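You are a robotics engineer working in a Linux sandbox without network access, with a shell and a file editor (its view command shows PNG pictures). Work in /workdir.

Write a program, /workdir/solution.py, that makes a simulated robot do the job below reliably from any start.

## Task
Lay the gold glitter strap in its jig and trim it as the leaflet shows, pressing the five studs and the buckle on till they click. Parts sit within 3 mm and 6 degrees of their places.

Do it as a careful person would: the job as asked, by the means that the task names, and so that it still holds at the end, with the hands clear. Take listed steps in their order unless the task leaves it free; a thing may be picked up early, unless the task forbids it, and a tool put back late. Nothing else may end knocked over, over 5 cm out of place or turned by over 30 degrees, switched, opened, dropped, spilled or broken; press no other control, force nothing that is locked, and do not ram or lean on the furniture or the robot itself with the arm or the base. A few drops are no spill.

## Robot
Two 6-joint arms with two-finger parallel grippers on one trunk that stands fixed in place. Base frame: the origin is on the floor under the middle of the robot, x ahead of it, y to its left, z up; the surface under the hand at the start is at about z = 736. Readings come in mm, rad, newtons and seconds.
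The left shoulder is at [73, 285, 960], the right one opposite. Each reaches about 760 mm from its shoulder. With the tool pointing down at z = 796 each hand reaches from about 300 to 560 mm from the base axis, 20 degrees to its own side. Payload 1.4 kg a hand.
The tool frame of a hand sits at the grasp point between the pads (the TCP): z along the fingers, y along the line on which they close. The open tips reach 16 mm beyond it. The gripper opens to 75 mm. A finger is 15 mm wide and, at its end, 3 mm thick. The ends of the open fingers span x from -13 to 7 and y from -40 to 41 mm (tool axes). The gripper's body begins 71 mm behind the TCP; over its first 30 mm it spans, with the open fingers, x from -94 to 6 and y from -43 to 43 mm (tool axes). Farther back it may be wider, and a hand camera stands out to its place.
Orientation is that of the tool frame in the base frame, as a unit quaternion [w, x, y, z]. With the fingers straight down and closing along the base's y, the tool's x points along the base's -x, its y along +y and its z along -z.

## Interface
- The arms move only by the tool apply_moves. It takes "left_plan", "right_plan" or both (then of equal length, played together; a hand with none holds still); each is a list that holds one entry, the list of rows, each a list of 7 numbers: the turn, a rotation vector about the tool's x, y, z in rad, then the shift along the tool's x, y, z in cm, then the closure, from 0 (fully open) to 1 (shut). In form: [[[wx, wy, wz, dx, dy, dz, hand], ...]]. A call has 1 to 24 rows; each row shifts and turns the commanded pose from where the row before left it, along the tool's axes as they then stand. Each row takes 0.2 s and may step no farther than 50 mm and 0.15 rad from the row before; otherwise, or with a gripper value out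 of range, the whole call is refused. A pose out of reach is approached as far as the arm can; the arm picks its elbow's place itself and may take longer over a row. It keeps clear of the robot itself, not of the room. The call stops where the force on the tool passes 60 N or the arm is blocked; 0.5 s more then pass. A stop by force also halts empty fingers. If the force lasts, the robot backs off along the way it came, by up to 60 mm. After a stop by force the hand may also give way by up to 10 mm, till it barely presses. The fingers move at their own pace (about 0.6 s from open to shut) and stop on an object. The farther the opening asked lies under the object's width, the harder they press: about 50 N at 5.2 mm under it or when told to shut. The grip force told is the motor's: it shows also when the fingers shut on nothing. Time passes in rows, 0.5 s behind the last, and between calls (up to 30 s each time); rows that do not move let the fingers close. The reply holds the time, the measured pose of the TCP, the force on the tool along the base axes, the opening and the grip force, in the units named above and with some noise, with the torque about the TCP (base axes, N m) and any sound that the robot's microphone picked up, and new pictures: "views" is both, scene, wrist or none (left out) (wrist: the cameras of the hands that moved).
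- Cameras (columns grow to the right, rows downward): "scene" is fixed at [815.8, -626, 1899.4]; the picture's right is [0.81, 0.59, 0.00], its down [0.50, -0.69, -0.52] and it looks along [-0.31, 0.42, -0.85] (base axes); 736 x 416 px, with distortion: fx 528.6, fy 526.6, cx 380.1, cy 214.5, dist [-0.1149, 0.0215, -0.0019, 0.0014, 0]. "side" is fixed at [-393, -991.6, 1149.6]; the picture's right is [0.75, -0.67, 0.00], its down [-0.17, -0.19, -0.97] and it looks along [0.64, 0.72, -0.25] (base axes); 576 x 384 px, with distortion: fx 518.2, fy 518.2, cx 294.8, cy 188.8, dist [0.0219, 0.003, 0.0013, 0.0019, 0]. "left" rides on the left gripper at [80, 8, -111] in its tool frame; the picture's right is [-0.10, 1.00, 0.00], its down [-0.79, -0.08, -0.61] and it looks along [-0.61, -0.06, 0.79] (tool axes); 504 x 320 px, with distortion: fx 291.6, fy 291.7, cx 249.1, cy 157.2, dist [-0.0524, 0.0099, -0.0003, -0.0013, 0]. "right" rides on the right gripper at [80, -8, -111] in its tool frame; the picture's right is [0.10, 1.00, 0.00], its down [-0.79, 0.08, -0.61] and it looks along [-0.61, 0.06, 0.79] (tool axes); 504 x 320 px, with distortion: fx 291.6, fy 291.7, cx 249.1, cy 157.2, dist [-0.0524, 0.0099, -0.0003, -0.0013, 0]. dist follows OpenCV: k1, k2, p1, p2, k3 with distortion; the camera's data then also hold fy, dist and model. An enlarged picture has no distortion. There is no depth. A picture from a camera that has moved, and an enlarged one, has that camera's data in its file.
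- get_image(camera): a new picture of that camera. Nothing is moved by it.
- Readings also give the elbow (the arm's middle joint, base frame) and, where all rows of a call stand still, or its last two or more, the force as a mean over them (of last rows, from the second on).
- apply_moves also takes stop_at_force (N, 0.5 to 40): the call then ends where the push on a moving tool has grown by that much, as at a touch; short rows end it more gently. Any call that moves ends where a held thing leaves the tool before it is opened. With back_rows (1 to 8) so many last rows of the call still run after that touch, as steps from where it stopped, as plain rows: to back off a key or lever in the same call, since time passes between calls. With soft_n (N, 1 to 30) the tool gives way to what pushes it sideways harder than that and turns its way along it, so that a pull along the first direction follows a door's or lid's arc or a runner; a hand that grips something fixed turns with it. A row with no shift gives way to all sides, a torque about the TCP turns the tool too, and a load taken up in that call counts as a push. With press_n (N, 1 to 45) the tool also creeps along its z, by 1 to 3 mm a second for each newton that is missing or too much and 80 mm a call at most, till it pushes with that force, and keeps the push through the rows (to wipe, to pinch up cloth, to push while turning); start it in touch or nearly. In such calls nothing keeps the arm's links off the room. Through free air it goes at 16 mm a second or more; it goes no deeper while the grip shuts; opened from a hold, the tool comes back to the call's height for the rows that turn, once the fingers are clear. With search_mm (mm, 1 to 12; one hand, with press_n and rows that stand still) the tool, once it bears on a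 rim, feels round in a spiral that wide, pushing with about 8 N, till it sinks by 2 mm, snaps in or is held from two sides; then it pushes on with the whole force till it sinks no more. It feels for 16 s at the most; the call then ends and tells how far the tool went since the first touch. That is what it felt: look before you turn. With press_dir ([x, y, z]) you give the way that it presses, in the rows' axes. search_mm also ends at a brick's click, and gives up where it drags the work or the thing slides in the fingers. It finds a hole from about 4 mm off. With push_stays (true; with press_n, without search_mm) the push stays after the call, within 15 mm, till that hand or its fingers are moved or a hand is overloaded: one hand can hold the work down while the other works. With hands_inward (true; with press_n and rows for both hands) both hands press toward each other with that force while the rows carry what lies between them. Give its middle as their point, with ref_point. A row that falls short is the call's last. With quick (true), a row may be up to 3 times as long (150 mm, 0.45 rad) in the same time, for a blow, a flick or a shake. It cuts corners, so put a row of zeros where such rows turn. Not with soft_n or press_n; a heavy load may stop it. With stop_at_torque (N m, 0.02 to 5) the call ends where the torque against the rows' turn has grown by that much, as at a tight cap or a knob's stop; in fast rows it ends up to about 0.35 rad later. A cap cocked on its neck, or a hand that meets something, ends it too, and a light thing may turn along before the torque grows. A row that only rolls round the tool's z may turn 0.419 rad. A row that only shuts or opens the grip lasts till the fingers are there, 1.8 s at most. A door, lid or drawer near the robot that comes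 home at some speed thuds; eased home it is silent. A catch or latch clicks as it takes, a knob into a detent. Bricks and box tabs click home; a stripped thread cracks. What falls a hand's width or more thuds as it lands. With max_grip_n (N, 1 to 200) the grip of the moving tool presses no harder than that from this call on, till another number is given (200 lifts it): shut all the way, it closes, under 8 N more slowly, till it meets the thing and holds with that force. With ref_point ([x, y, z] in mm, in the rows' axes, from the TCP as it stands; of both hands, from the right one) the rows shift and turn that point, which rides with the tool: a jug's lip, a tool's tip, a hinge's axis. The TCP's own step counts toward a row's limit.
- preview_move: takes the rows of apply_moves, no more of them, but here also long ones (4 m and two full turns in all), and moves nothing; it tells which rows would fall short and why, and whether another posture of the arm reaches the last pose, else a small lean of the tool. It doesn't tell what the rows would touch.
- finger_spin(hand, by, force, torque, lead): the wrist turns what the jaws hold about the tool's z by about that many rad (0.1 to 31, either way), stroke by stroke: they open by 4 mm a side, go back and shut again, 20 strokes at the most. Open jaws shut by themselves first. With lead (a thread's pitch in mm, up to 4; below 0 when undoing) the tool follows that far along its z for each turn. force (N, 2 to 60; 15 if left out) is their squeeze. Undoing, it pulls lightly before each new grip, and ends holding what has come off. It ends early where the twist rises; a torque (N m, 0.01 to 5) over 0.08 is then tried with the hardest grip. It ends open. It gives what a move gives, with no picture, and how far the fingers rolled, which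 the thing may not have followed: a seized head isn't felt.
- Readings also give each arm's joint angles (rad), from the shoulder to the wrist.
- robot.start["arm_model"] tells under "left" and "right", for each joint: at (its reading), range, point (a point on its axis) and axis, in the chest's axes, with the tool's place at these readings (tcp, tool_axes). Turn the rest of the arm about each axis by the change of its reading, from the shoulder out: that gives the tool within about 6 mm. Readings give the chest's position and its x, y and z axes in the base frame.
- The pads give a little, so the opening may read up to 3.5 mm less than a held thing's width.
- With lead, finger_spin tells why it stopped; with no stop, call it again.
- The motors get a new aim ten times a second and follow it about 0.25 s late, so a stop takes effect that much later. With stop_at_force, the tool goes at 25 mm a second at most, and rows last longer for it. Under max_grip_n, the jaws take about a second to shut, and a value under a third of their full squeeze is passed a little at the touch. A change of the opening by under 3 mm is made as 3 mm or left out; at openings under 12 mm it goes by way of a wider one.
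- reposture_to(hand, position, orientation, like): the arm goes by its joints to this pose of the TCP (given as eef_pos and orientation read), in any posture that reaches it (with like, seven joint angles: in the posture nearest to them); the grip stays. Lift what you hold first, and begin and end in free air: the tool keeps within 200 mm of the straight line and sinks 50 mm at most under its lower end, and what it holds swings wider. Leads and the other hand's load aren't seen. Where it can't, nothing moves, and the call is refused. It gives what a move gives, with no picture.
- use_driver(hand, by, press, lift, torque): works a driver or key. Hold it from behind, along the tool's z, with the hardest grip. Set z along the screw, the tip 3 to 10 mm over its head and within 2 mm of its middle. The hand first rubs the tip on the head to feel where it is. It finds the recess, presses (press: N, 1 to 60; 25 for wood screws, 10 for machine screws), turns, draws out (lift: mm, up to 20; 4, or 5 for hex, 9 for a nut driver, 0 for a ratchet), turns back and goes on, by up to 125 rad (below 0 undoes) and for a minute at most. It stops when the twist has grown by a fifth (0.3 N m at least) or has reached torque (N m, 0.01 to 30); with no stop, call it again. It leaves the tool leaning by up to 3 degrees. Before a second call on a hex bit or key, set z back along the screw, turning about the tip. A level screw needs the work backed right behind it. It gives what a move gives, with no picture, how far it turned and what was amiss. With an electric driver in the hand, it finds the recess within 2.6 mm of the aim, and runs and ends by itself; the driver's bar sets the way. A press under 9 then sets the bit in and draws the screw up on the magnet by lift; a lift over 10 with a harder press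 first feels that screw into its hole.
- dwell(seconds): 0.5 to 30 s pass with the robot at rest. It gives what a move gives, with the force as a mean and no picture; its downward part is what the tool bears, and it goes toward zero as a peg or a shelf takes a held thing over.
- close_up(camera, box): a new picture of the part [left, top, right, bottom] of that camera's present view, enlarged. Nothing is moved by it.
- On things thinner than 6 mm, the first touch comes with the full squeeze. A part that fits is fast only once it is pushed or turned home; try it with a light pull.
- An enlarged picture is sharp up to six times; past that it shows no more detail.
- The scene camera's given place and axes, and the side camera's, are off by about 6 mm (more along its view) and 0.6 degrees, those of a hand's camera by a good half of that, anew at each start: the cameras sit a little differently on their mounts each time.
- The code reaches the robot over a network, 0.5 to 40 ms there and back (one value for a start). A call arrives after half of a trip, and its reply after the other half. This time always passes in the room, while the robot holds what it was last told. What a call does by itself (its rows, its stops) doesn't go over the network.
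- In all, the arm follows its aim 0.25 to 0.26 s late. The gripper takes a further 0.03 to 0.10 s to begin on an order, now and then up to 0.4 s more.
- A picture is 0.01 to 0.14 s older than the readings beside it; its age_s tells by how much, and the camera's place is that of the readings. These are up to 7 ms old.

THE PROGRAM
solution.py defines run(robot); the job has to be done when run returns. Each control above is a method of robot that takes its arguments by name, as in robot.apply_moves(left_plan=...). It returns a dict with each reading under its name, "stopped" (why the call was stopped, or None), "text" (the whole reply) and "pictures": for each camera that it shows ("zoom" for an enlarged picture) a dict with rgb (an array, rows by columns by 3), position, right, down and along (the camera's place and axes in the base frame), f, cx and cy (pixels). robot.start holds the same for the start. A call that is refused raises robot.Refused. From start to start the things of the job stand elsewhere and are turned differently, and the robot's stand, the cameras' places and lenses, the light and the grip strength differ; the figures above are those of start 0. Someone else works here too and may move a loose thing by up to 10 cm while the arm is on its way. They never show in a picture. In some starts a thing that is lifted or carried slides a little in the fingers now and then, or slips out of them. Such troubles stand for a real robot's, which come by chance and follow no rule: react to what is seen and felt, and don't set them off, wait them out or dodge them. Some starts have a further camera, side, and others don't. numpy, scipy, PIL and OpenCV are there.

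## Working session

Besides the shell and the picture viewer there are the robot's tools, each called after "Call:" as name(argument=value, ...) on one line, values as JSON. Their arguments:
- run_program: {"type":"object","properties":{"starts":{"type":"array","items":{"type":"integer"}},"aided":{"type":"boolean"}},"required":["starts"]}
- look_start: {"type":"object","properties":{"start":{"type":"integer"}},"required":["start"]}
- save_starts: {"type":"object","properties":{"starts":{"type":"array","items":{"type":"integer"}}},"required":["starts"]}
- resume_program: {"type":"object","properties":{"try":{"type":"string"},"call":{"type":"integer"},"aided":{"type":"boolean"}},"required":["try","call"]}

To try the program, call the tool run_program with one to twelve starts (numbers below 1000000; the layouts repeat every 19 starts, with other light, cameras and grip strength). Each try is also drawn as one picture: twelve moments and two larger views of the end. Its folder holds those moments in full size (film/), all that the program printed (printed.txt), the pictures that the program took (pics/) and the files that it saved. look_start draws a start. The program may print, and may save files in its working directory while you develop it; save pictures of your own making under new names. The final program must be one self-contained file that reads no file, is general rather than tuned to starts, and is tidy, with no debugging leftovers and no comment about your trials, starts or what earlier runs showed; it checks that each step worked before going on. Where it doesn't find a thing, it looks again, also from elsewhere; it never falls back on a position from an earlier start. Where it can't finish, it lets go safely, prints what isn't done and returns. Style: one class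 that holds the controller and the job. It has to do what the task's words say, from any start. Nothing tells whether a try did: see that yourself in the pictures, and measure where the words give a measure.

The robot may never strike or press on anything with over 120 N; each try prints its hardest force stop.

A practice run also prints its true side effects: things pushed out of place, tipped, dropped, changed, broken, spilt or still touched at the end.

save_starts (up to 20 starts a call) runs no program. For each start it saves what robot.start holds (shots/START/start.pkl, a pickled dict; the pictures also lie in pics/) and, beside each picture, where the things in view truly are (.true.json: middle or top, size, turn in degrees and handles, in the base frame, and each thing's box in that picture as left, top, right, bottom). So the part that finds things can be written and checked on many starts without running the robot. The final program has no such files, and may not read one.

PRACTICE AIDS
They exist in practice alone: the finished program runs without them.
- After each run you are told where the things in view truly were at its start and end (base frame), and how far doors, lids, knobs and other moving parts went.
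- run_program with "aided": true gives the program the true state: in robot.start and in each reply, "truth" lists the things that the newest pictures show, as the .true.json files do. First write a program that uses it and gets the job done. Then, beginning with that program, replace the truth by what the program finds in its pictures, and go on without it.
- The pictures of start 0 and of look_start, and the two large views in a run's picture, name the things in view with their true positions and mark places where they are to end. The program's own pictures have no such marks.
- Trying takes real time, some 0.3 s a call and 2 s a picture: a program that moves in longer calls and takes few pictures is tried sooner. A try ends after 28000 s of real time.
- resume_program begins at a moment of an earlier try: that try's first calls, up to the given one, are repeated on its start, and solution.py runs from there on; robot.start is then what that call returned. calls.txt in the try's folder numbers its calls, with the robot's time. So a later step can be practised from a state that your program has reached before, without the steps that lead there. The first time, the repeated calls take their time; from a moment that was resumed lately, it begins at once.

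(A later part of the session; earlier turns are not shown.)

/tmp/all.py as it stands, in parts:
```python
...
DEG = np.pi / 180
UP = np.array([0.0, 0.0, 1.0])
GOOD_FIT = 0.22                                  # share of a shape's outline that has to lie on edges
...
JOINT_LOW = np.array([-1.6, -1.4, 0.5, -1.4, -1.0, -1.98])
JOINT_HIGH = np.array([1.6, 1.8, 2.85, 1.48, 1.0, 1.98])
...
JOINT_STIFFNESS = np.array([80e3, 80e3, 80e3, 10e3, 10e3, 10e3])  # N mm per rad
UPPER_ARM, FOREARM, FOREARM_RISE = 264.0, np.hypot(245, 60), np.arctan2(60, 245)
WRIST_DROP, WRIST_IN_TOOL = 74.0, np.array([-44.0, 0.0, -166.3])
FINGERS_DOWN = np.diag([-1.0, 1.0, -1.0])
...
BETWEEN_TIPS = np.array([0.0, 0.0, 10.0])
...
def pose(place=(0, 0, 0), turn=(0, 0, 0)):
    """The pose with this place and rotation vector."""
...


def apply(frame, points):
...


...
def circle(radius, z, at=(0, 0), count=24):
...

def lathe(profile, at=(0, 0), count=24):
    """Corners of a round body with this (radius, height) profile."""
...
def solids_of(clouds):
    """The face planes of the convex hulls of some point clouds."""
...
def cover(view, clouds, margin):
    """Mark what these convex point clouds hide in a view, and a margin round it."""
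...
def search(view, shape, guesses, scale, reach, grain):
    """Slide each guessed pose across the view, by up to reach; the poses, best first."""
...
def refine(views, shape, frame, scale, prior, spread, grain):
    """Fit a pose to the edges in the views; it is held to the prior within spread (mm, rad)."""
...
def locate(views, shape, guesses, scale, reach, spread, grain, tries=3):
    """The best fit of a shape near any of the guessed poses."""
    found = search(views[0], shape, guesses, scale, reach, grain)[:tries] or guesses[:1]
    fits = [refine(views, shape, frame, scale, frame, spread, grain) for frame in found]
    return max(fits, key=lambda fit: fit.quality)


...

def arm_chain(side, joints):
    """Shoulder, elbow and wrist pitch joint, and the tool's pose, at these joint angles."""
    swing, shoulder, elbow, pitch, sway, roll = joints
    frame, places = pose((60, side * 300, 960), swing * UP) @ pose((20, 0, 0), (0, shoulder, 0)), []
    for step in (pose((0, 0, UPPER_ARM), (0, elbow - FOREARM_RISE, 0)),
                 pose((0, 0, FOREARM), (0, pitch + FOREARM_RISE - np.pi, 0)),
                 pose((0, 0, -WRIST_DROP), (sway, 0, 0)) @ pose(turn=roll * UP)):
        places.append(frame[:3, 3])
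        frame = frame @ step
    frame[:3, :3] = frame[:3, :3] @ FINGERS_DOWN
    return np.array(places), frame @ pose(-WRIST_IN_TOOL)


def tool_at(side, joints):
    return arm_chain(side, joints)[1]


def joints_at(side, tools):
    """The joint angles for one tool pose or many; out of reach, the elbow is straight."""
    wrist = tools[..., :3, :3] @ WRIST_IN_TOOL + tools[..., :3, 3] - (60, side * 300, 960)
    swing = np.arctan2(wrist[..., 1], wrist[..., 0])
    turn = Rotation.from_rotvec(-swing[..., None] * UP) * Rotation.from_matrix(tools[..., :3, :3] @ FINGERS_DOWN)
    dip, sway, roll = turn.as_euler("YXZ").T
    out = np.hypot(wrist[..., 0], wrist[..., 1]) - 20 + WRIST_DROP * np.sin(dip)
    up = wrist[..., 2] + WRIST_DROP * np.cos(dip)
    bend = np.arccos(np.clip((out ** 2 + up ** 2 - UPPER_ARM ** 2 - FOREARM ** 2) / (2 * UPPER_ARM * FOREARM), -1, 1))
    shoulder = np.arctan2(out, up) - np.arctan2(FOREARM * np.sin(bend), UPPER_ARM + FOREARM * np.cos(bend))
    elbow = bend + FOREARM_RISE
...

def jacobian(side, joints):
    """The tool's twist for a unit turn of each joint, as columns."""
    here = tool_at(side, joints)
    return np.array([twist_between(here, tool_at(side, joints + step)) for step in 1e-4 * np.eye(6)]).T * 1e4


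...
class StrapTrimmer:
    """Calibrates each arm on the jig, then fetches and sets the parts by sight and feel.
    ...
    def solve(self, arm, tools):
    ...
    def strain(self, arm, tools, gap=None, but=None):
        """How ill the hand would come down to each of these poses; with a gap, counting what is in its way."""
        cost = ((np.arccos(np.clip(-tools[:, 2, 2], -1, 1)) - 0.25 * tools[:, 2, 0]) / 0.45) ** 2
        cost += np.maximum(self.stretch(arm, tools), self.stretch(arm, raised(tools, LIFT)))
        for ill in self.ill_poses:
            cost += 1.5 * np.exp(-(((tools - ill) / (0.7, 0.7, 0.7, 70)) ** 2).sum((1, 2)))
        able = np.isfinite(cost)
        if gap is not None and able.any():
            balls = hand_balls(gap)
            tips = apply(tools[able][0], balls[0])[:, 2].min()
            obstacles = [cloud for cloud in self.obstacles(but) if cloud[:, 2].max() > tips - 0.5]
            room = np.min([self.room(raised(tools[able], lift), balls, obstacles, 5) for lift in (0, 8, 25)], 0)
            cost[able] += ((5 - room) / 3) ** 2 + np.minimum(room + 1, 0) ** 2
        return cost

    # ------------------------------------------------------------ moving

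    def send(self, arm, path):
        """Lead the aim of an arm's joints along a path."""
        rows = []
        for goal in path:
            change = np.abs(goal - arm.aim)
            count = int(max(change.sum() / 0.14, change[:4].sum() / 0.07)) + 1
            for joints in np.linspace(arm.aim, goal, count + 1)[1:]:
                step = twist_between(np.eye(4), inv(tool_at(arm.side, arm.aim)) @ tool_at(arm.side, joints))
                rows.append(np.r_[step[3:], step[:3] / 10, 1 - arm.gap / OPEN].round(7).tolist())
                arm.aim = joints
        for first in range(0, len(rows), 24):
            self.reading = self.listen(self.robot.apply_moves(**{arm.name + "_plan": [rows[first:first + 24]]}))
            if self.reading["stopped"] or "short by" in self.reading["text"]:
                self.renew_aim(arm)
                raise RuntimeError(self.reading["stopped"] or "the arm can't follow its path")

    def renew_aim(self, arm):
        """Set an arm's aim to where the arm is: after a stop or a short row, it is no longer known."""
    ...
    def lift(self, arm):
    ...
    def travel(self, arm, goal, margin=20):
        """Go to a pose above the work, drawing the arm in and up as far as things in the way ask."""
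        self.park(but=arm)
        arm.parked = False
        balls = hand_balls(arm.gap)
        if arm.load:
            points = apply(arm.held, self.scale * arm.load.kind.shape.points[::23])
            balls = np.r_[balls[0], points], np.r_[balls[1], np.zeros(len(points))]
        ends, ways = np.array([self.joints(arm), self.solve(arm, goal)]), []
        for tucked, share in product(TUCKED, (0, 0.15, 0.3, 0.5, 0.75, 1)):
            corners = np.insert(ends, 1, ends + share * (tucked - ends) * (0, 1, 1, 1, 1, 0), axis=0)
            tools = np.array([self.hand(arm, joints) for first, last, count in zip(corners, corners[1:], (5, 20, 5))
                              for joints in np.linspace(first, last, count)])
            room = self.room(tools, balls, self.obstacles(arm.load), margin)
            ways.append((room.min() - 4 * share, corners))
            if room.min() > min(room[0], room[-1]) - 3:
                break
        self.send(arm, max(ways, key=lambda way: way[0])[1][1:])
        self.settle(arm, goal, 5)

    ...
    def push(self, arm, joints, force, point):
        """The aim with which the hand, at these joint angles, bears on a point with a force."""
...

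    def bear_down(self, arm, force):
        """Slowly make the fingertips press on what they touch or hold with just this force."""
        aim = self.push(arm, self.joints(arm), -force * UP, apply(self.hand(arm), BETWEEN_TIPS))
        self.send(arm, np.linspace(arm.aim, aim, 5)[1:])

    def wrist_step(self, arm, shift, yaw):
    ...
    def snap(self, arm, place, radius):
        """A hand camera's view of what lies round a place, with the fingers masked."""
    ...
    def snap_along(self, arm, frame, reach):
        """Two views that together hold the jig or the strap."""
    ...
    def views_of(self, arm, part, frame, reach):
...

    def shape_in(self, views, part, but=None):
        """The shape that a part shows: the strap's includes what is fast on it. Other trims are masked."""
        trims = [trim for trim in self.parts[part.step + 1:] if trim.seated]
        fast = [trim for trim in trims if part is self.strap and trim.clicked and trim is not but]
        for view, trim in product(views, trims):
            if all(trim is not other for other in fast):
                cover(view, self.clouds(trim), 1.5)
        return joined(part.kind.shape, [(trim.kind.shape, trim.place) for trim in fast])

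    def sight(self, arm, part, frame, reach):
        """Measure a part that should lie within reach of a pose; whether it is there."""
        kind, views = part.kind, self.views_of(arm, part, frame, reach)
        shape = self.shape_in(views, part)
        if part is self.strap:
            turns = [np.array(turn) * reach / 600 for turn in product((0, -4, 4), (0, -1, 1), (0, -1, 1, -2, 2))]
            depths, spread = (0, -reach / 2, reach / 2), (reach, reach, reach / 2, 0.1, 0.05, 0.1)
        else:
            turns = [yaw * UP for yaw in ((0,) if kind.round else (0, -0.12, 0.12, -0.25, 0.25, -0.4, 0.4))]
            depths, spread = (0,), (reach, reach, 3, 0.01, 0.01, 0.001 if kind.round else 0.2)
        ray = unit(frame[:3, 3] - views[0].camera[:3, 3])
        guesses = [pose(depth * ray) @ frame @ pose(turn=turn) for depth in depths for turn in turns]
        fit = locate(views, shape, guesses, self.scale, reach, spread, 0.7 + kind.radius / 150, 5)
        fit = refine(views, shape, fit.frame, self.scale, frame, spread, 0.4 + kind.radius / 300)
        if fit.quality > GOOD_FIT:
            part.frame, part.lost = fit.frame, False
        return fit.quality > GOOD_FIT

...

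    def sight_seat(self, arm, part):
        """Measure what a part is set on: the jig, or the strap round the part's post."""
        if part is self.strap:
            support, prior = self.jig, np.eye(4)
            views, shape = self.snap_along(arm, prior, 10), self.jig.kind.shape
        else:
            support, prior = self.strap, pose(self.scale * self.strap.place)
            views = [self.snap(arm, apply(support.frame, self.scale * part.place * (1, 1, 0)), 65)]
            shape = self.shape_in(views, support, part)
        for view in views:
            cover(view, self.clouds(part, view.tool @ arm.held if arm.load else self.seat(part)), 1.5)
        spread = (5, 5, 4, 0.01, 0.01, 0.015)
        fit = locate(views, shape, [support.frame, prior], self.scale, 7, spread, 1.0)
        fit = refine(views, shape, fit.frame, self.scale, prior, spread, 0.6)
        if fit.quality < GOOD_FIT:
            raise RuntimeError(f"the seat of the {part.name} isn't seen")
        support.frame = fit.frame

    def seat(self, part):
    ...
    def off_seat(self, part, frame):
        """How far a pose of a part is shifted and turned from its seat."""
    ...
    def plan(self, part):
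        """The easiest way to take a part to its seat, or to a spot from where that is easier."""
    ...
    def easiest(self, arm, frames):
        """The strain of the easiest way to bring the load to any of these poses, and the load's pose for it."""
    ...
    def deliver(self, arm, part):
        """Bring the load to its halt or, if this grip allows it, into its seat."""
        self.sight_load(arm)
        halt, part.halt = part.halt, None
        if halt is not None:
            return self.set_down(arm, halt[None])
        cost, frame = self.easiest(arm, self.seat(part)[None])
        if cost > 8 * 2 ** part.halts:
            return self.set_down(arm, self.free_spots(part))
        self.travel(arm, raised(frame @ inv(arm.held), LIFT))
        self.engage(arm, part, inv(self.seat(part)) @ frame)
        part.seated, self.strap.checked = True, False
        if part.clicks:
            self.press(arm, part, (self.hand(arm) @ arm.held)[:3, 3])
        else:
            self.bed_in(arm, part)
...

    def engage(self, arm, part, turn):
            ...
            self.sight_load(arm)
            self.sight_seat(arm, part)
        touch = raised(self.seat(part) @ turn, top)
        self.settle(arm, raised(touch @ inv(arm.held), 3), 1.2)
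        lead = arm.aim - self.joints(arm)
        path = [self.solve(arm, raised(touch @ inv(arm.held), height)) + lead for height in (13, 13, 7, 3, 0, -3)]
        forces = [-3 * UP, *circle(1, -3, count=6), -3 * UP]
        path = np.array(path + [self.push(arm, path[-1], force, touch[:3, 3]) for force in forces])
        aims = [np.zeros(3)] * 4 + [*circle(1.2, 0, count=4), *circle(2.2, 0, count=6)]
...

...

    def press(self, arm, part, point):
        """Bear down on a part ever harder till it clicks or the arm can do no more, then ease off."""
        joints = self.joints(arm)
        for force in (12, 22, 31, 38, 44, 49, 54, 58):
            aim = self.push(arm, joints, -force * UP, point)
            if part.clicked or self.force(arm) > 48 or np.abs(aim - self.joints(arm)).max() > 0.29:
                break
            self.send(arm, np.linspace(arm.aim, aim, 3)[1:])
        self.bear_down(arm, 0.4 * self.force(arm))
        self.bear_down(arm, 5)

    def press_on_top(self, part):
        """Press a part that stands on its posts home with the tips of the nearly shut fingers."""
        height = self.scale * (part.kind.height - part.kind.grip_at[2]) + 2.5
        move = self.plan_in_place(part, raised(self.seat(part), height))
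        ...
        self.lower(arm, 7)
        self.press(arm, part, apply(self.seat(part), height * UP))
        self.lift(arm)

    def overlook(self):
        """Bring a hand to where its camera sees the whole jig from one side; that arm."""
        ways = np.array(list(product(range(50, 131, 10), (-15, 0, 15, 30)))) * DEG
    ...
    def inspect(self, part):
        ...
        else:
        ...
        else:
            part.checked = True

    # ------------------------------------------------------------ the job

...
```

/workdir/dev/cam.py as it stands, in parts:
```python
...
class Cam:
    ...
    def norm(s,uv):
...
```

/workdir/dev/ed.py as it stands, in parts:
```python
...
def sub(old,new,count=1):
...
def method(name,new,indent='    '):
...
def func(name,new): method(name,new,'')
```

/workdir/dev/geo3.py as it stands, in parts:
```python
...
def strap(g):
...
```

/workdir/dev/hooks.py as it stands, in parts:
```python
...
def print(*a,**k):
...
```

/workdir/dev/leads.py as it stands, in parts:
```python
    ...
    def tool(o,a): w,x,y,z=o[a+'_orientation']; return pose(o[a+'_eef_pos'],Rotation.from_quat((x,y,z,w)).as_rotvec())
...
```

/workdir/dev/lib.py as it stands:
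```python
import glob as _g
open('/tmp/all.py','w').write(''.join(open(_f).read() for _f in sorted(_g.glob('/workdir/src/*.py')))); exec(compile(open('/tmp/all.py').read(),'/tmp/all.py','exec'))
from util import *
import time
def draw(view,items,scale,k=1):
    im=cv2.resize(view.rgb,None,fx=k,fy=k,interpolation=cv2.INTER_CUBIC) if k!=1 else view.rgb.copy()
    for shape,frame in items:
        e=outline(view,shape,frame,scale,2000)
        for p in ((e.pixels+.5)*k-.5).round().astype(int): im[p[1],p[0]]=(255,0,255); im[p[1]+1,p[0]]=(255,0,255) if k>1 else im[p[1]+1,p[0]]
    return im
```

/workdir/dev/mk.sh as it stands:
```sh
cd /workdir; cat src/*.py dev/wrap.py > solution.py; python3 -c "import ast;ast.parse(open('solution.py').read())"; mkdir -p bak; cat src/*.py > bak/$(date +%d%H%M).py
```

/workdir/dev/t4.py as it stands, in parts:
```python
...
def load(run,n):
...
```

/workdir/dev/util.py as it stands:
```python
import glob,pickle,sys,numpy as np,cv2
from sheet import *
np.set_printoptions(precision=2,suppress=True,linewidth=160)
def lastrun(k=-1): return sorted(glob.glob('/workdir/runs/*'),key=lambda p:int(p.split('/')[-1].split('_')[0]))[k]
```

```bash
cd /workdir && sed -n '/PLAN yellow/,/PLAN first teal/p' runs/025_start7/trace.txt | cut -c1-150 | head -42; sed -n '/PLAN second teal/,/PRESS/p' runs/025_start7/trace.txt | cut -c1-150 | grep -A22 ENGAGE
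```

```text
245 PLAN yellow stud left 0.00 tilt 0 at [ 172. -155. -1.] halt None t 356.80
254 see q 0.64 [ 1.7 -2.2 6.1 0.2 -0.2 0. ] sd 0.60
257 see q 0.60 [-0.1 -0.4 0.2 0.1 -0. -0. ] sd 0.50
259 see q 0.66 [-1.1 1.2 -0.6 0. 0. -0. ] sd 0.40
260 settle 1 [ 0.8 -0.7 -0.7 0.2 -0.4 0.3]
261 gap 12.60 54.70
263 load q 0.74 [-0.8 0.6 0.1 -0.2 -0.3 0. ] sd 0.60 alt 0.76
265 ENGAGE q [-0.66 0.95 1. 1.25 -0. -1.65] yaw -39
268 load q 0.66 [ 0.8 -0.7 -0.1 0.2 0.3 0. ] sd 0.60 alt 0.68
269 seat q 0.61 [-1.1 1.6 2. 0.1 -0.3 0. ] sd 0.40 OFF [ 1.1 -0.8 18.3] 0.00 true [ 0.8 -0.8 19. ] 1 F 0.30
272 load q 0.25 [-0.1 0.2 0.3 -0.1 -0.1 0. ] sd 0.90 alt 0.19 SLID [ -1.1 0.3 -0.7 -0.1 -27.3 0. ]
273 seat q 0.61 [-1.2 1.7 1.9 0.1 -0.2 -0. ] sd 0.40 OFF [ 0. -0.7 12. ] 0.00 true [-0.2 -0.9 12. ] 1 F 0.50
276 settle 3 [-0.3 1.2 0.5 -0. -0.1 0. ]
278 seat q 0.70 [-1.2 0.5 2. -0. -0. 0.2] sd 0.70 OFF [-0.8 1.3 8.5] 0.00 true [0.7 0.2 8. ] 30 F 5.10
280 seat q 0.70 [-0.9 0.3 2. -0. -0.1 0.2] sd 0.70 OFF [-1.2 0.4 8.7] 0.00 true [ 0.9 -1.8 8. ] 30 F 6.50
282 seat q 0.71 [-1.7 1. 2.2 -0. -0.1 0.2] sd 0.60 OFF [2.4 0.1 6.4] 0.00 true [ 4.8 -1.4 6. ] 29 F 6.00
284 seat q 0.71 [-2.3 0.7 2.1 -0.1 -0.1 0.2] sd 0.60 OFF [ 1.5 -0.9 5.4] 0.00 true [ 2.9 -2.6 5. ] 29 F 5.50
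286 seat q 0.70 [-2. 0.8 2.3 -0. -0. 0.2] sd 0.70 OFF [ 0.4 -0.4 3.9] 0.00 true [ 2.8 -1.6 4. ] 29 F 5.80
286 PRESS grip
287 [ 0. -1. -1.4 -0.4 -0.1 0.2] [1.2, 0.1, 11.6] 12.60
288 [-0.3 -2.6 -3.9 -1. -0.2 0.2] [-0.3, -3.3, 22.9] 12.60
289 [ 0.3 -1.3 -1. -0.4 -0.2 0.3] [-2.3, 2.3, 9.7] 12.60
290 [ 0.3 -0.3 -0.2 -0.5 -0.2 0.4] [1.1, -2.9, 5.9] 12.60
292 INSPECT strap
297 seat q 0.56 [-0.8 -0.1 0.8 -0.2 -0.2 0.2] sd 0.10
299 see q 0.60 [-0.1 0.7 1.3 0.8 -0.1 -0.1] sd 0.10
299 -> 0 True [-0.1 0.7 1.3] -0.10
299 INSPECT yellow stud
300 seat q 0.59 [-1. 0.5 2.1 0.2 -0.1 0.3] sd 0.30 true [-0.3 0.1 3. ] 0
301 see q 0.56 [-0.2 -0.4 1.6 -0. -0.1 -0. ] sd 0.60
306 seat q 0.62 [ 0.5 0.9 1.7 0.1 -0.2 -0.2] sd 0.40 true [-0.3 0.1 3. ] 0
308 seat q 0.63 [ 0.5 1. 1.9 0.1 -0.2 -0.2] sd 0.40 true [-0.3 0.1 3. ] 0
309 settle 1 [-0. -0.3 -0.3 -0.2 -0.2 0.2]
310 PRESS top
311 [-0.1 -0.7 -1.6 -0.6 0.1 0.2] [-1.1, 1.4, 12.6] 1.20
312 HEARD snap None
312 [-0.5 -1.7 -3.9 -0.8 0.2 0.2] [0.5, -1.4, 21.4] 1.20
313 [-0.8 -0.3 -2.4 -0.8 0.2 0.5] [-3.5, 2.2, 9.0] 1.20
314 [-1.3 0.6 -1.5 -0.8 0.2 0.5] [-0.9, -0.2, 5.3] 1.20
315 -> 3 False [-1.7 -0.7 1.8] 0.00
315 INSPECT strap
320 seat q 0.55 [-1.1 0.2 0.6 -0.1 -0.1 0.2] sd 0.10
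409 ENGAGE q [ 0.42 0.89 1.25 0.98 0.38 -1.77] yaw 20
413 load q 0.67 [ 1.3 0.2 -0.1 -0.1 -0. 0. ] sd 0.40 alt 0.67
414 seat q 0.84 [ 2. -0.6 1.3 0. -0. -0.2] sd 1.40 OFF [-1.2 1.8 19.2] 0.00 true [-1.5 2.2 19.3] 2 F 1.50
417 load q 0.69 [ 1.4 0.2 -0.1 -0.1 -0.1 0. ] sd 0.40 alt 0.69
418 seat q 0.78 [ 2. -0.5 1.5 0. -0. -0.2] sd 1.30 OFF [ 0.7 -1.3 9.3] 0.00 true [ 0.8 -0.5 9.3] 1 F 0.00
419 settle 1 [ 0.4 -0.6 0.7 -0.4 -0.7 -0. ]
421 seat q 0.68 [ 0.5 -0. -2.2 -0. 0. -0.1] sd 2.70 OFF [-1.3 3.9 10.4] 0.00 true [-3.8 5. 8.3] 1 F 3.90
423 seat q 0.65 [ 3.8 -0.1 -2.1 0. 0. -0.1] sd 1.30 OFF [-1.2 -1.2 5. ] 0.00 true [-0.3 0.4 2.3] 1 F 3.40
425 seat q 0.61 [ 3.8 0.1 -2.6 0. 0. -0.1] sd 1.40 OFF [-1. -1. 5.1] 0.00 true [-0.3 -0.5 2.3] 1 F 3.40
427 seat q 0.60 [ 4.3 -0.3 -2.2 0. 0. -0. ] sd 1.30 OFF [-0.9 -1.2 4.9] 0.00 true [ 0.7 -0.4 2.3] 1 F 2.10
429 seat q 0.59 [ 4.3 0.4 -2.2 0. 0. -0.2] sd 1.40 OFF [-1. -1.1 4.9] 0.00 true [0.7 0.5 2.3] 0 F 4.20
431 seat q 0.63 [ 4.7 0.5 -2.6 0. 0.1 -0.2] sd 1.40 OFF [-1. -0.9 4.8] 0.00 true [0.7 0.5 2.3] 0 F 3.80
433 seat q 0.68 [ 5.2 0.8 -2.5 0. 0. -0.2] sd 1.40 OFF [-1.4 -1.1 4.6] 0.00 true [-0.3 0.4 2.3] 0 F 4.10
435 seat q 0.62 [ 5. 0.6 -2.6 0. 0. -0.2] sd 1.40 OFF [-1.3 -1. 4.5] 0.00 true [-0.3 0.4 2.3] 0 F 3.70
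437 seat q 0.66 [ 5. 0.6 -2.9 0. 0.1 -0.2] sd 1.40 OFF [-1. -1.1 4.9] 0.00 true [0.7 0.5 2.3] 1 F 4.20
439 seat q 0.85 [ 3.8 0.1 0.7 0. -0. -0.2] sd 1.20 OFF [ 0.3 -0.3 1.2] 0.00 true [0.7 0.5 2.3] 1 F 5.10
439 PRESS grip
```

```bash
cd /workdir && python3 dev/replay.py 025_start7 268 272 273 418 423 439
```

```text
(no output)
```

View /workdir/dev/a.png

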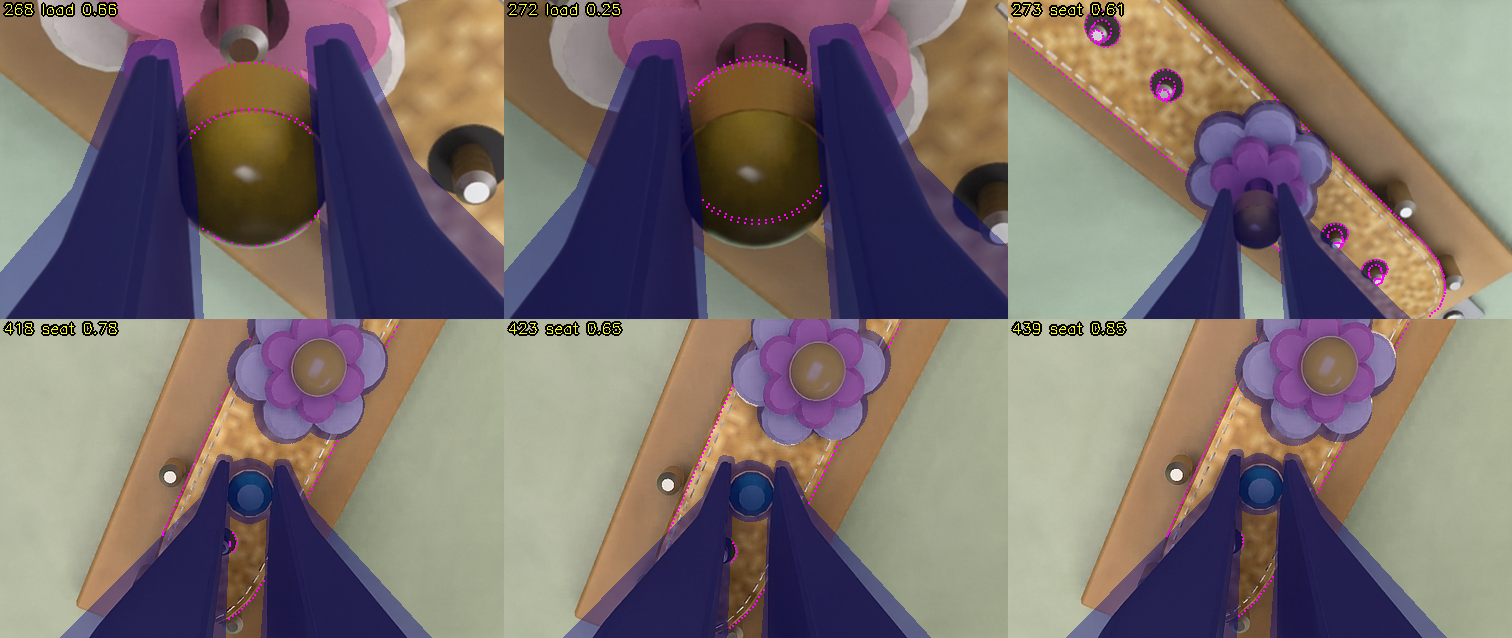

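```bash
cd /workdir/dev && rm -f fresh && python3 - <<'E'
from ed import *
sub('''    found = search(views[0], shape, guesses, scale, reach, grain)[:tries] or guesses[:1]
''','''    found = search(views[0], shape, guesses, scale, reach, grain)[:tries] + guesses[:1]
''')
func('joined','''
def joined(shape, others, covers):
    """A shape together with others, each given with its place on it, and with clouds that only hide."""
    pieces = [(shape, 0)] + others
    clouds = [cloud + place for piece, place in pieces for cloud in piece.clouds] + covers
    edges = {key: np.concatenate([vars(piece)[key] for piece, _ in pieces])
             for key in ("along", "faces", "drawn", "length")}
    return Record(points=np.vstack([piece.points + place for piece, place in pieces]), solids=solids_of(clouds),
                  clouds=clouds, **edges)
''')
method('shape_in','''
    def shape_of(self, part, but=None):
        """The shape that a part shows: what is fast on the strap belongs to it, what is loose only hides."""
        fast, loose = [], []
        for trim in self.parts[part.step + 1:]:
            place = trim.place - part.place * (part is not self.strap)
            if part is self.strap and trim.clicked and trim.seated and trim is not but:
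                fast.append((trim.kind.shape, place))
            elif trim.seated and (part is self.strap or not place[:2].any()):
                loose.append(lathe(product([trim.kind.radius + 2], (0.2, trim.kind.height))) + place)
        return joined(part.kind.shape, fast, loose)
''')
sub('''        kind, views = part.kind, self.views_of(arm, part, frame, reach)
        shape = self.shape_in(views, part)
''','''        kind, shape, views = part.kind, self.shape_of(part), self.views_of(arm, part, frame, reach)
''')
sub("        shape = self.shape_in(views, part)\n","        shape = self.shape_of(part)\n")
method('sight_seat','''
    def sight_seat(self, arm, part, again=False):
        """Measure what a part is set on: the jig, or the strap round its post; again, from the same place."""
        if part is self.strap:
            support, prior, shape = self.jig, np.eye(4), self.jig.kind.shape
            views = self.snap_along(arm, prior, 10)
        else:
            support, prior, shape = self.strap, pose(self.scale * self.strap.place), self.shape_of(self.strap, part)
            views = [self.snap(arm, apply(support.frame, self.scale * part.place * (1, 1, 0)), 65)]
        for view in views:
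            cover(view, self.clouds(part, view.tool @ arm.held if arm.load else self.seat(part)), 1.5)
        prior, spread = support.frame if again else prior, (5, 5, 0.6 if again else 4, 0.01, 0.01, 0.015)
        fit = locate(views, shape, [support.frame, prior], self.scale, 7, spread, 1.0)
        fit = refine(views, shape, fit.frame, self.scale, prior, spread, 0.6)
        if fit.quality < GOOD_FIT:
            raise RuntimeError(f"the seat of the {part.name} isn't seen")
        support.frame = fit.frame
''')
sub('''            self.sight_seat(arm, part)
            hand = self.hand(arm)
            shift, yaw = self.off_seat(part, hand @ arm.held)
            if norm(shift[:2]) + abs(yaw) * part.span < 2.5 and shift[2] < top - 2.3:
''','''            self.sight_seat(arm, part, again=True)
            hand = self.hand(arm)
            shift, yaw = self.off_seat(part, hand @ arm.held)
            if part.clicked or norm(shift[:2]) + abs(yaw) * part.span < 2.5 and shift[2] < top - 2.3:
''')
sub('''            if self.reading["stopped"] or "short by" in self.reading["text"]:
                self.renew_aim(arm)
                raise RuntimeError(self.reading["stopped"] or "the arm can't follow its path")
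''','''            stopped = self.reading["stopped"]
            if stopped or "short by" in self.reading["text"]:
                self.renew_aim(arm)
                raise RuntimeError(stopped or "the arm can't follow its path")
''')
sub('''    def bear_down(self, arm, force):''','''    def effort(self, arm, aim):
        """How far an aim lies ahead of the arm, as a share of what the robot allows."""
        joints = self.joints(arm)
        ahead = norm((tool_at(arm.side, aim) - tool_at(arm.side, joints))[:3, 3])
        return max(ahead / 192, np.abs(aim - joints).max() / 0.47)

    def bear_down(self, arm, force):''')
method('press','''
    def press(self, arm, part, point):
        """Bear down on a part, as straight as the arm can and ever harder, till it clicks; then ease off."""
        joints = self.joints(arm)
        way = min(np.vstack([circle(slant, -1) for slant in (0, 0.06, 0.12, 0.18, 0.24)]),
                  key=lambda way: max(1.05, self.effort(arm, self.push(arm, joints, 54 * way, point))))
        for force in (12, 22, 31, 38, 44, 49, 54, 57):
            if part.clicked or self.force(arm) > 48:
                break
            aim, now = self.push(arm, joints, force * way, point), self.joints(arm)
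            self.send(arm, np.linspace(arm.aim, now + (aim - now) / max(1, self.effort(arm, aim)), 3)[1:])
        self.bear_down(arm, 0.4 * self.force(arm))
        self.bear_down(arm, 5)
''')
sub('''        self.press(arm, part, apply(self.seat(part), height * UP))
        self.lift(arm)
''','''        self.press(arm, part, apply(self.seat(part), height * UP))
        if not part.clicked:
            raise RuntimeError(f"the {part.name} doesn't click")
        self.lift(arm)
''')
sub('''            part.checked = True

''','''            part.checked, part.turns = True, 0

''')
E
cat > plans.py <<'E'
from lib import *
W=pickle.load(open('dev/worlds.pkl','rb'))
class Fake:
    def __init__(s,l): s.start=pickle.load(open(f'shots/{l}/start.pkl','rb'))
def world(l):
    j=StrapTrimmer(Fake(l)); w=W[l]; j.scene_base=w['base']; j.scale=w['scale']; j.leaflet=w['leaflet']; j.rest=w['rest']
    for a in j.arms: a.base=w['base']
    for p,f in zip(j.parts,w['frames']): p.frame,p.lost=(np.eye(4),True) if f is None else (f,False)
    return j
if __name__=='__main__':
  for l in list(map(int,sys.argv[1:])) or range(19):
    j=world(l); print(l,end=' '); t=time.time()
    for p in j.parts:
        while not p.lost:
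            try: m=j.plan(p)
            except RuntimeError: print('FAIL',end=' '); break
            x=''
            if m.halt is None and p.clicks:
                a=m.arm; a.load=p; a.held=inv(m.tool); j.gap=lambda a:m.width; c,f=j.easiest(a,j.seat(p)[None]); a.load=None
                q=j.solve(a,f@m.tool); j.joints=lambda a:q
                E=[min(j.effort(a,j.push(a,q,54*w,f[:3,3])) for w in circle(s,-1)) for s in (0,.06,.12,.18,.24)]
                k=np.argmin(np.maximum(E,1.05)); aim=j.push(a,q,-54*UP,f[:3,3]); x=f's{k}'*int(k>0)+'!'*int(E[k]>1.05)+'L'*int(aim[3]>1.55)
            print(f'{m.arm.name[0]}{m.cost:.1f}/{np.arcsin(-m.tool[2,0])/DEG:.0f}{x}',end=' ' if m.halt is None else f'>')
            if m.halt is None: break
            p.frame=m.halt; p.halts+=1
        p.frame=j.seat(p); p.seated=True
    print(round(time.time()-t))
E
cd ..; (python3 dev/plans.py 0 1 2 3 4 5 6 7 8 9 > /tmp/p1 & python3 dev/plans.py 10 11 12 13 14 15 16 17 18 > /tmp/p2; wait; cat /tmp/p1 /tmp/p2); nproc
```

```text
0 l2.7/-0>r0.0/-0 r3.0/20 r0.1/-0 r0.0/-0s2 r2.6/-0s3 r0.0/-0 r2.8/20s4! r0.0/-0 r3.8/-0>l1.2/-20s4! 3
1 l0.1/-0 l3.2/20 l5.3/30>l0.1/-0 l0.0/-0s1 l0.0/-0 l7.2/40>l0.0/-0 r2.7/-0>l0.0/-0 l6.9/30>l0.0/-0 l0.7/10 4
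2 l1.3/10 l0.9/-10 r2.7/-0>l0.2/-0 r7.2/40>l0.0/-0s2 r2.9/-10>l0.0/-0s1 l0.7/-0s3 l0.0/-0 l0.8/-10s4! r2.6/-0>l0.0/-0 3
3 l3.3/10>r0.3/-10 r0.0/-0 r0.0/-0 r0.0/-0 r0.0/-0 r0.9/-10 r0.1/-0s1 r0.0/-0 r1.7/10s2 3
4 l0.0/-0 r0.0/-0 r0.3/-10 r0.1/-0s2 r2.5/-0>l0.0/-0 r0.0/-0s1 r2.5/-0>l0.0/-0 r2.1/-20s2 r2.5/-0>l0.0/-0 4
5 r0.3/-0 r0.3/-10 r0.1/-0 r0.1/-0s2 r0.8/-0s3 r0.0/-0s2 r0.9/-10s4! r0.0/-0s1 l2.9/20s4 3
6 l9.3/-10>r6.2/30 r5.5/30>r0.0/-0 r0.0/-0 r0.0/-0 r0.2/-0 r0.0/-0 r0.2/-0s1 r0.0/-0 r2.8/20s3 3
7 l0.0/-0 r4.8/20 r1.5/-10 l0.0/-0s1 l0.0/-0 r0.0/-0s2 r2.5/-0>l0.0/-0 r0.0/-0s1 r2.5/-0>l0.0/-0 4
8 l0.0/-0 r0.3/-10 r0.0/-0 l0.0/-0 r0.2/-0 r0.0/-0 r0.0/-0 r0.0/-0 r0.7/10 4
9 l0.0/-0 l0.1/-0 r2.6/-0>l0.0/-0 l0.0/-0 l2.3/-20s1 l0.0/-0 r3.3/-20>l0.0/-0 r2.6/-0>l0.0/-0 l0.4/-0 4
10 l0.0/-0 l0.0/-0 r0.0/-0 r0.0/-0 r0.2/-0s1 r0.0/-0 r1.3/10s1 r0.0/-0 l0.0/-0 3
11 l0.6/-10 l0.0/-0 r0.0/-0 r0.0/-0 r0.0/-0 r0.2/-0 r0.0/-0 r0.0/-0 r0.9/10s1 4
12 l0.2/-0 l5.6/30>l0.3/-10 r2.7/-10>l0.0/-0 r5.2/30>l0.0/-0s2 l0.0/-0 l2.4/10s2 l0.0/-0 l4.6/20s4 l0.1/-0 4
13 l0.1/-0 r1.4/10 r0.0/-0 l0.0/-0s1 r0.0/-0 r0.0/-0 r0.0/-0 r0.0/-0 r0.7/10 4
14 l3.1/20 r1.6/-20 r2.9/20 r1.6/-20s4! r5.9/-20>l1.2/-20s4! r0.3/-10s4 r3.4/-20>l0.4/-10s4! l2.5/-0>r0.0/-0s2 r2.6/-0>l0.1/-0s3 4
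15 l0.9/10 r1.1/-10 r0.7/-10 l0.0/-0 r1.5/-10s4! r0.3/-10s4 r1.6/-20s4! r2.7/-20s4! l0.2/-0 3
16 l2.8/-0>r0.0/-0 r0.0/-0 r0.0/-0 r0.0/-0 r0.0/-0s1 r5.2/10 r1.4/-0s2 r0.1/-0 r3.2/20s3 3
17 l0.5/-0 r2.6/-0>l0.0/-0 l0.3/-0 r7.1/30>l0.0/-0 l0.0/-0 r1.9/-20s4! l3.8/-20s2 r0.9/-10s4! r10.6/40>l0.0/-0 3
18 l0.0/-0 r2.8/20 r0.0/-0 r0.0/-0 l0.0/-0 r0.0/-0 l0.0/-0 r0.0/-0 l1.0/-20s1 4
2
```

```bash
cd /workdir/dev && grep -n "arm_chain\|jacobian" ../src/*.py hooks.py | cut -c1-120; python3 - <<'E'
from ed import *
func('arm_chain','')
func('tool_at','''
def tool_at(side, joints):
    """The tool's pose for one set of joint angles or many."""
    swing, shoulder, elbow, pitch, sway, roll = joints.T
    slope, dip = shoulder + elbow - FOREARM_RISE, shoulder + elbow + pitch - np.pi
    out = 20 + UPPER_ARM * np.sin(shoulder) + FOREARM * np.sin(slope) - WRIST_DROP * np.sin(dip)
    up = UPPER_ARM * np.cos(shoulder) + FOREARM * np.cos(slope) - WRIST_DROP * np.cos(dip)
    wrist = np.stack([60 + out * np.cos(swing), side * 300 + out * np.sin(swing), 960 + up], -1)
    turn = Rotation.from_rotvec(swing[..., None] * UP) * Rotation.from_euler("YXZ", np.stack([dip, sway, roll], -1))
    tools = np.tile(np.eye(4), (*swing.shape, 1, 1))
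    tools[..., :3, :3] = turn.as_matrix() @ FINGERS_DOWN
    tools[..., :3, 3] = wrist - tools[..., :3, :3] @ WRIST_IN_TOOL
    return tools
''')
func('jacobian','''
def effort(side, joints, aim):
    """How far an aim lies ahead of the joints, as a share of what the robot allows."""
    ahead = norm((tool_at(side, aim) - tool_at(side, joints))[..., :3, 3], axis=-1)
    return np.maximum(ahead / 192, np.abs(aim - joints).max(-1) / 0.47)
''')
method('effort','')
method('push','''
    def push(self, arm, joints, force, point=BETWEEN_TIPS):
        """The aim with which a point of the tool bears on something with a force, at these joint angles."""
        work = [self.hand(arm, joints + step)[..., :3, :] @ (*point, 1) @ force for step in 1e-4 * np.eye(7, 6)]
        return joints + (np.array(work[:6]) - work[6]).T * 1e4 / JOINT_STIFFNESS
''')
sub('''        aim = self.push(arm, self.joints(arm), -force * UP, apply(self.hand(arm), BETWEEN_TIPS))
        self.send(arm, np.linspace(arm.aim, aim, 5)[1:])
''','''        self.send(arm, np.linspace(arm.aim, self.push(arm, self.joints(arm), -force * UP), 5)[1:])
''')
sub("self.push(arm, path[-1], force, touch[:3, 3])","self.push(arm, path[-1], force, arm.held[:3, 3])")
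sub("self.press(arm, part, (self.hand(arm) @ arm.held)[:3, 3])","self.press(arm, part, arm.held[:3, 3])")
sub("self.press(arm, part, apply(self.seat(part), height * UP))","self.press(arm, part, apply(inv(self.hand(arm)) @ self.seat(part), height * UP))")
sub("self.effort(arm, self.push(arm, joints, 54 * way, point))","effort(arm.side, joints, self.push(arm, joints, 52 * way, point))")
sub("self.effort(arm, aim)","effort(arm.side, now, aim)")
sub('''            cost[able] += ((5 - room) / 3) ** 2 + np.minimum(room + 1, 0) ** 2
''','''            cost[able] += ((5 - room) / 3) ** 2 + np.minimum(room + 1, 0) ** 2
        pressing = able & (np.abs(tools[:, :2, 3]) < (130, 30)).all(1)
        if but and but.clicks and pressing.any():
            joints = self.solve(arm, tools[pressing])
            cost[pressing] += 5 * np.maximum(effort(arm.side, joints, self.push(arm, joints, -52 * UP)) - 0.9, 0) ** 2
''')
sub('''            tools = np.array([self.hand(arm, joints) for first, last, count in zip(corners, corners[1:], (5, 20, 5))
                              for joints in np.linspace(first, last, count)])
''','''            tools = self.hand(arm, np.vstack(list(map(np.linspace, corners, corners[1:], (5, 20, 5)))))
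''')
E
sed -i 's/j.effort(a,j.push(a,q,54\*w,f\[:3,3\]))/effort(a.side,q,j.push(a,q,52*w))/; s/aim=j.push(a,q,-54\*UP,f\[:3,3\])/aim=j.push(a,q,-54*UP)/; s/+.!.\*int(E\[k\]>1.05)/+f"!{E[k]:.2f}"*int(E[k]>1.05)/' plans.py
cd ..; python3 - <<'E'
import sys; sys.path.insert(0,'dev')
from lib import *
q=np.random.default_rng(0).uniform(JOINT_LOW*.8+.2,JOINT_HIGH*.8,(5,6)); q[:,1]=abs(q[:,1])*.5
print(abs(joints_at(1,tool_at(1,q))-q).max(), abs(joints_at(1,tool_at(1,q[0]))-q[0]).max())
E
(python3 dev/plans.py 0 1 2 3 4 5 6 7 8 9 > /tmp/p1 & python3 dev/plans.py 10 11 12 13 14 15 16 17 18 > /tmp/p2; wait; cat /tmp/p1 /tmp/p2)
```

```text
../src/e_arm.py:3:def arm_chain(side, joints):
../src/e_arm.py:17:    return arm_chain(side, joints)[1]
../src/e_arm.py:34:def jacobian(side, joints):
../src/g_job.py:184:        torques = np.r_[force, np.cross(lever, force)] @ jacobian(arm.side, joints + arm.offsets)
6.283185307179585 6.283185307179585
0 l2.7/-0>r0.0/-0 r3.0/20 r0.1/-0 r0.4/-0s1 r3.6/-0s3 r0.0/-0 r4.8/20s4 r0.0/-0 r6.8/-0>l4.2/-10s4!1.11 2
1 l0.1/-0 l3.2/20 l5.3/30>l0.1/-0 l0.0/-0 l0.0/-0 l7.3/40>l0.0/-0 r2.7/-0>l0.0/-0 l7.0/30>l0.1/-0 l0.8/10 3
2 l1.3/10 l0.9/-10 r2.7/-0>l0.2/-0 r7.7/40>l0.5/-0s2 r3.0/-10>l0.2/-0 l1.5/-0s3 l0.1/-0 l2.5/-10s4!1.05 r2.6/-0>l0.0/-0 3
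3 l3.3/10>r0.3/-10 r0.0/-0 r0.0/-0 r0.0/-0 r0.1/-0 r0.9/-10 r0.3/-0 r0.0/-0 r2.1/10s1 2
4 l0.0/-0 r0.0/-0 r0.3/-10 r0.6/-0s1 r2.5/-0>l0.0/-0 r0.1/-0 r2.5/-0>l0.0/-0 r2.6/-20s2 r2.5/-0>l0.0/-0 4
5 r0.3/-0 r0.3/-10 r0.1/-0 r0.6/-0s1 r1.6/-0s3 r0.2/-0 r2.5/-10s4 r0.1/-0 l4.1/20s3 2
6 l9.3/-10>r6.2/30 r5.5/30>r0.0/-0 r0.0/-0 r0.0/-0 r0.2/-0 r0.0/-0 r0.4/-0s1 r0.0/-0 r3.9/20s3 3
7 l0.0/-0 r4.8/20 r1.5/-10 l0.2/-0 l0.0/-0 r0.5/-0s2 r2.5/-0>l0.0/-0 r0.4/-0s1 r2.5/-0>l0.0/-0 4
8 l0.0/-0 r0.3/-10 r0.0/-0 l0.0/-0 r0.2/-0 r0.0/-0 r0.0/-0 r0.0/-0 r0.8/10 3
9 l0.0/-0 l0.1/-0 r2.6/-0>l0.0/-0 l0.0/-0 l2.5/-20 l0.0/-0 r3.3/-20>l0.0/-0 r2.6/-0>l0.0/-0 l0.4/-0 3Traceback (most recent call last):
  File "/workdir/dev/plans.py", line 12, in <module>
    j=world(l); print(l,end=' '); t=time.time()
  File "/workdir/dev/plans.py", line 6, in world
    j=StrapTrimmer(Fake(l)); w=W[l]; j.scene_base=w['base']; j.scale=w['scale']; j.leaflet=w['leaflet']; j.rest=w['rest']
      ^^^^^^^^^^^^
NameError: name 'StrapTrimmer' is not defined
```

```bash
cd /workdir && python3 - <<'E'
s=open('dev/lib.py').read().split('\n')
s[1]="_src=''.join(open(_f).read() for _f in sorted(_g.glob('/workdir/src/*.py'))); open('/tmp/all.py','w').write(_src); exec(compile(_src,'/tmp/all.py','exec'))"
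open('dev/lib.py','w').write('\n'.join(s))
E
python3 dev/plans.py 10 11 12 13 14 15 16 17 18; sh dev/mk.sh
```

```text
10 l0.0/-0 l0.0/-0 r0.0/-0 r0.0/-0 r0.3/-0 r0.0/-0 r1.6/10s1 r0.0/-0 l0.0/-0 3
11 l0.6/-10 l0.0/-0 r0.0/-0 r0.0/-0 r0.0/-0 r0.2/-0 l0.0/-0 r0.0/-0 r1.1/10 3
12 l0.2/-0 l5.6/30>l0.3/-10 r2.7/-10>l0.0/-0 r5.5/30>l0.3/-0s1 l0.0/-0 l2.9/10s2 l0.0/-0 l6.2/20s4 l0.1/-0 4
13 l0.1/-0 r1.4/10 r0.0/-0 r0.0/-0 r0.0/-0 r0.0/-0 r0.0/-0 r0.0/-0 r0.8/10 3
14 l3.1/20 r1.6/-20 r2.9/20 r4.5/-20s4!1.19 r8.0/-20>l3.3/-10s4!1.07 r1.2/-0s3 r5.1/-20>l2.1/-10s4 l3.1/-0>r0.6/-0s2 r3.4/-0>l0.9/-0s2 4
15 l0.9/10 r1.1/-10 r0.7/-10 l0.0/-0 r2.5/-0>l0.0/-0 r1.3/-0s3 r2.5/-0>l0.0/-0 r4.4/-20s4!1.06 l0.2/-0 4
16 l2.8/-0>r0.0/-0 r0.0/-0 r0.0/-0 r0.0/-0 r0.1/-0 r5.2/10 r1.7/-0s1 r0.1/-0 r3.8/10s2 3
17 l0.5/-0 r2.6/-0>l0.0/-0 l0.3/-0 r7.2/30>l0.1/-0 l0.0/-0 r2.9/-0>l0.4/-0s1 l4.1/-20 r2.5/-10s4 r10.6/40>l0.0/-0 3
18 l0.0/-0 r2.8/20 r0.0/-0 r0.0/-0 l0.0/-0 r0.0/-0 l0.0/-0 r0.0/-0 l1.5/-20s1 3
```

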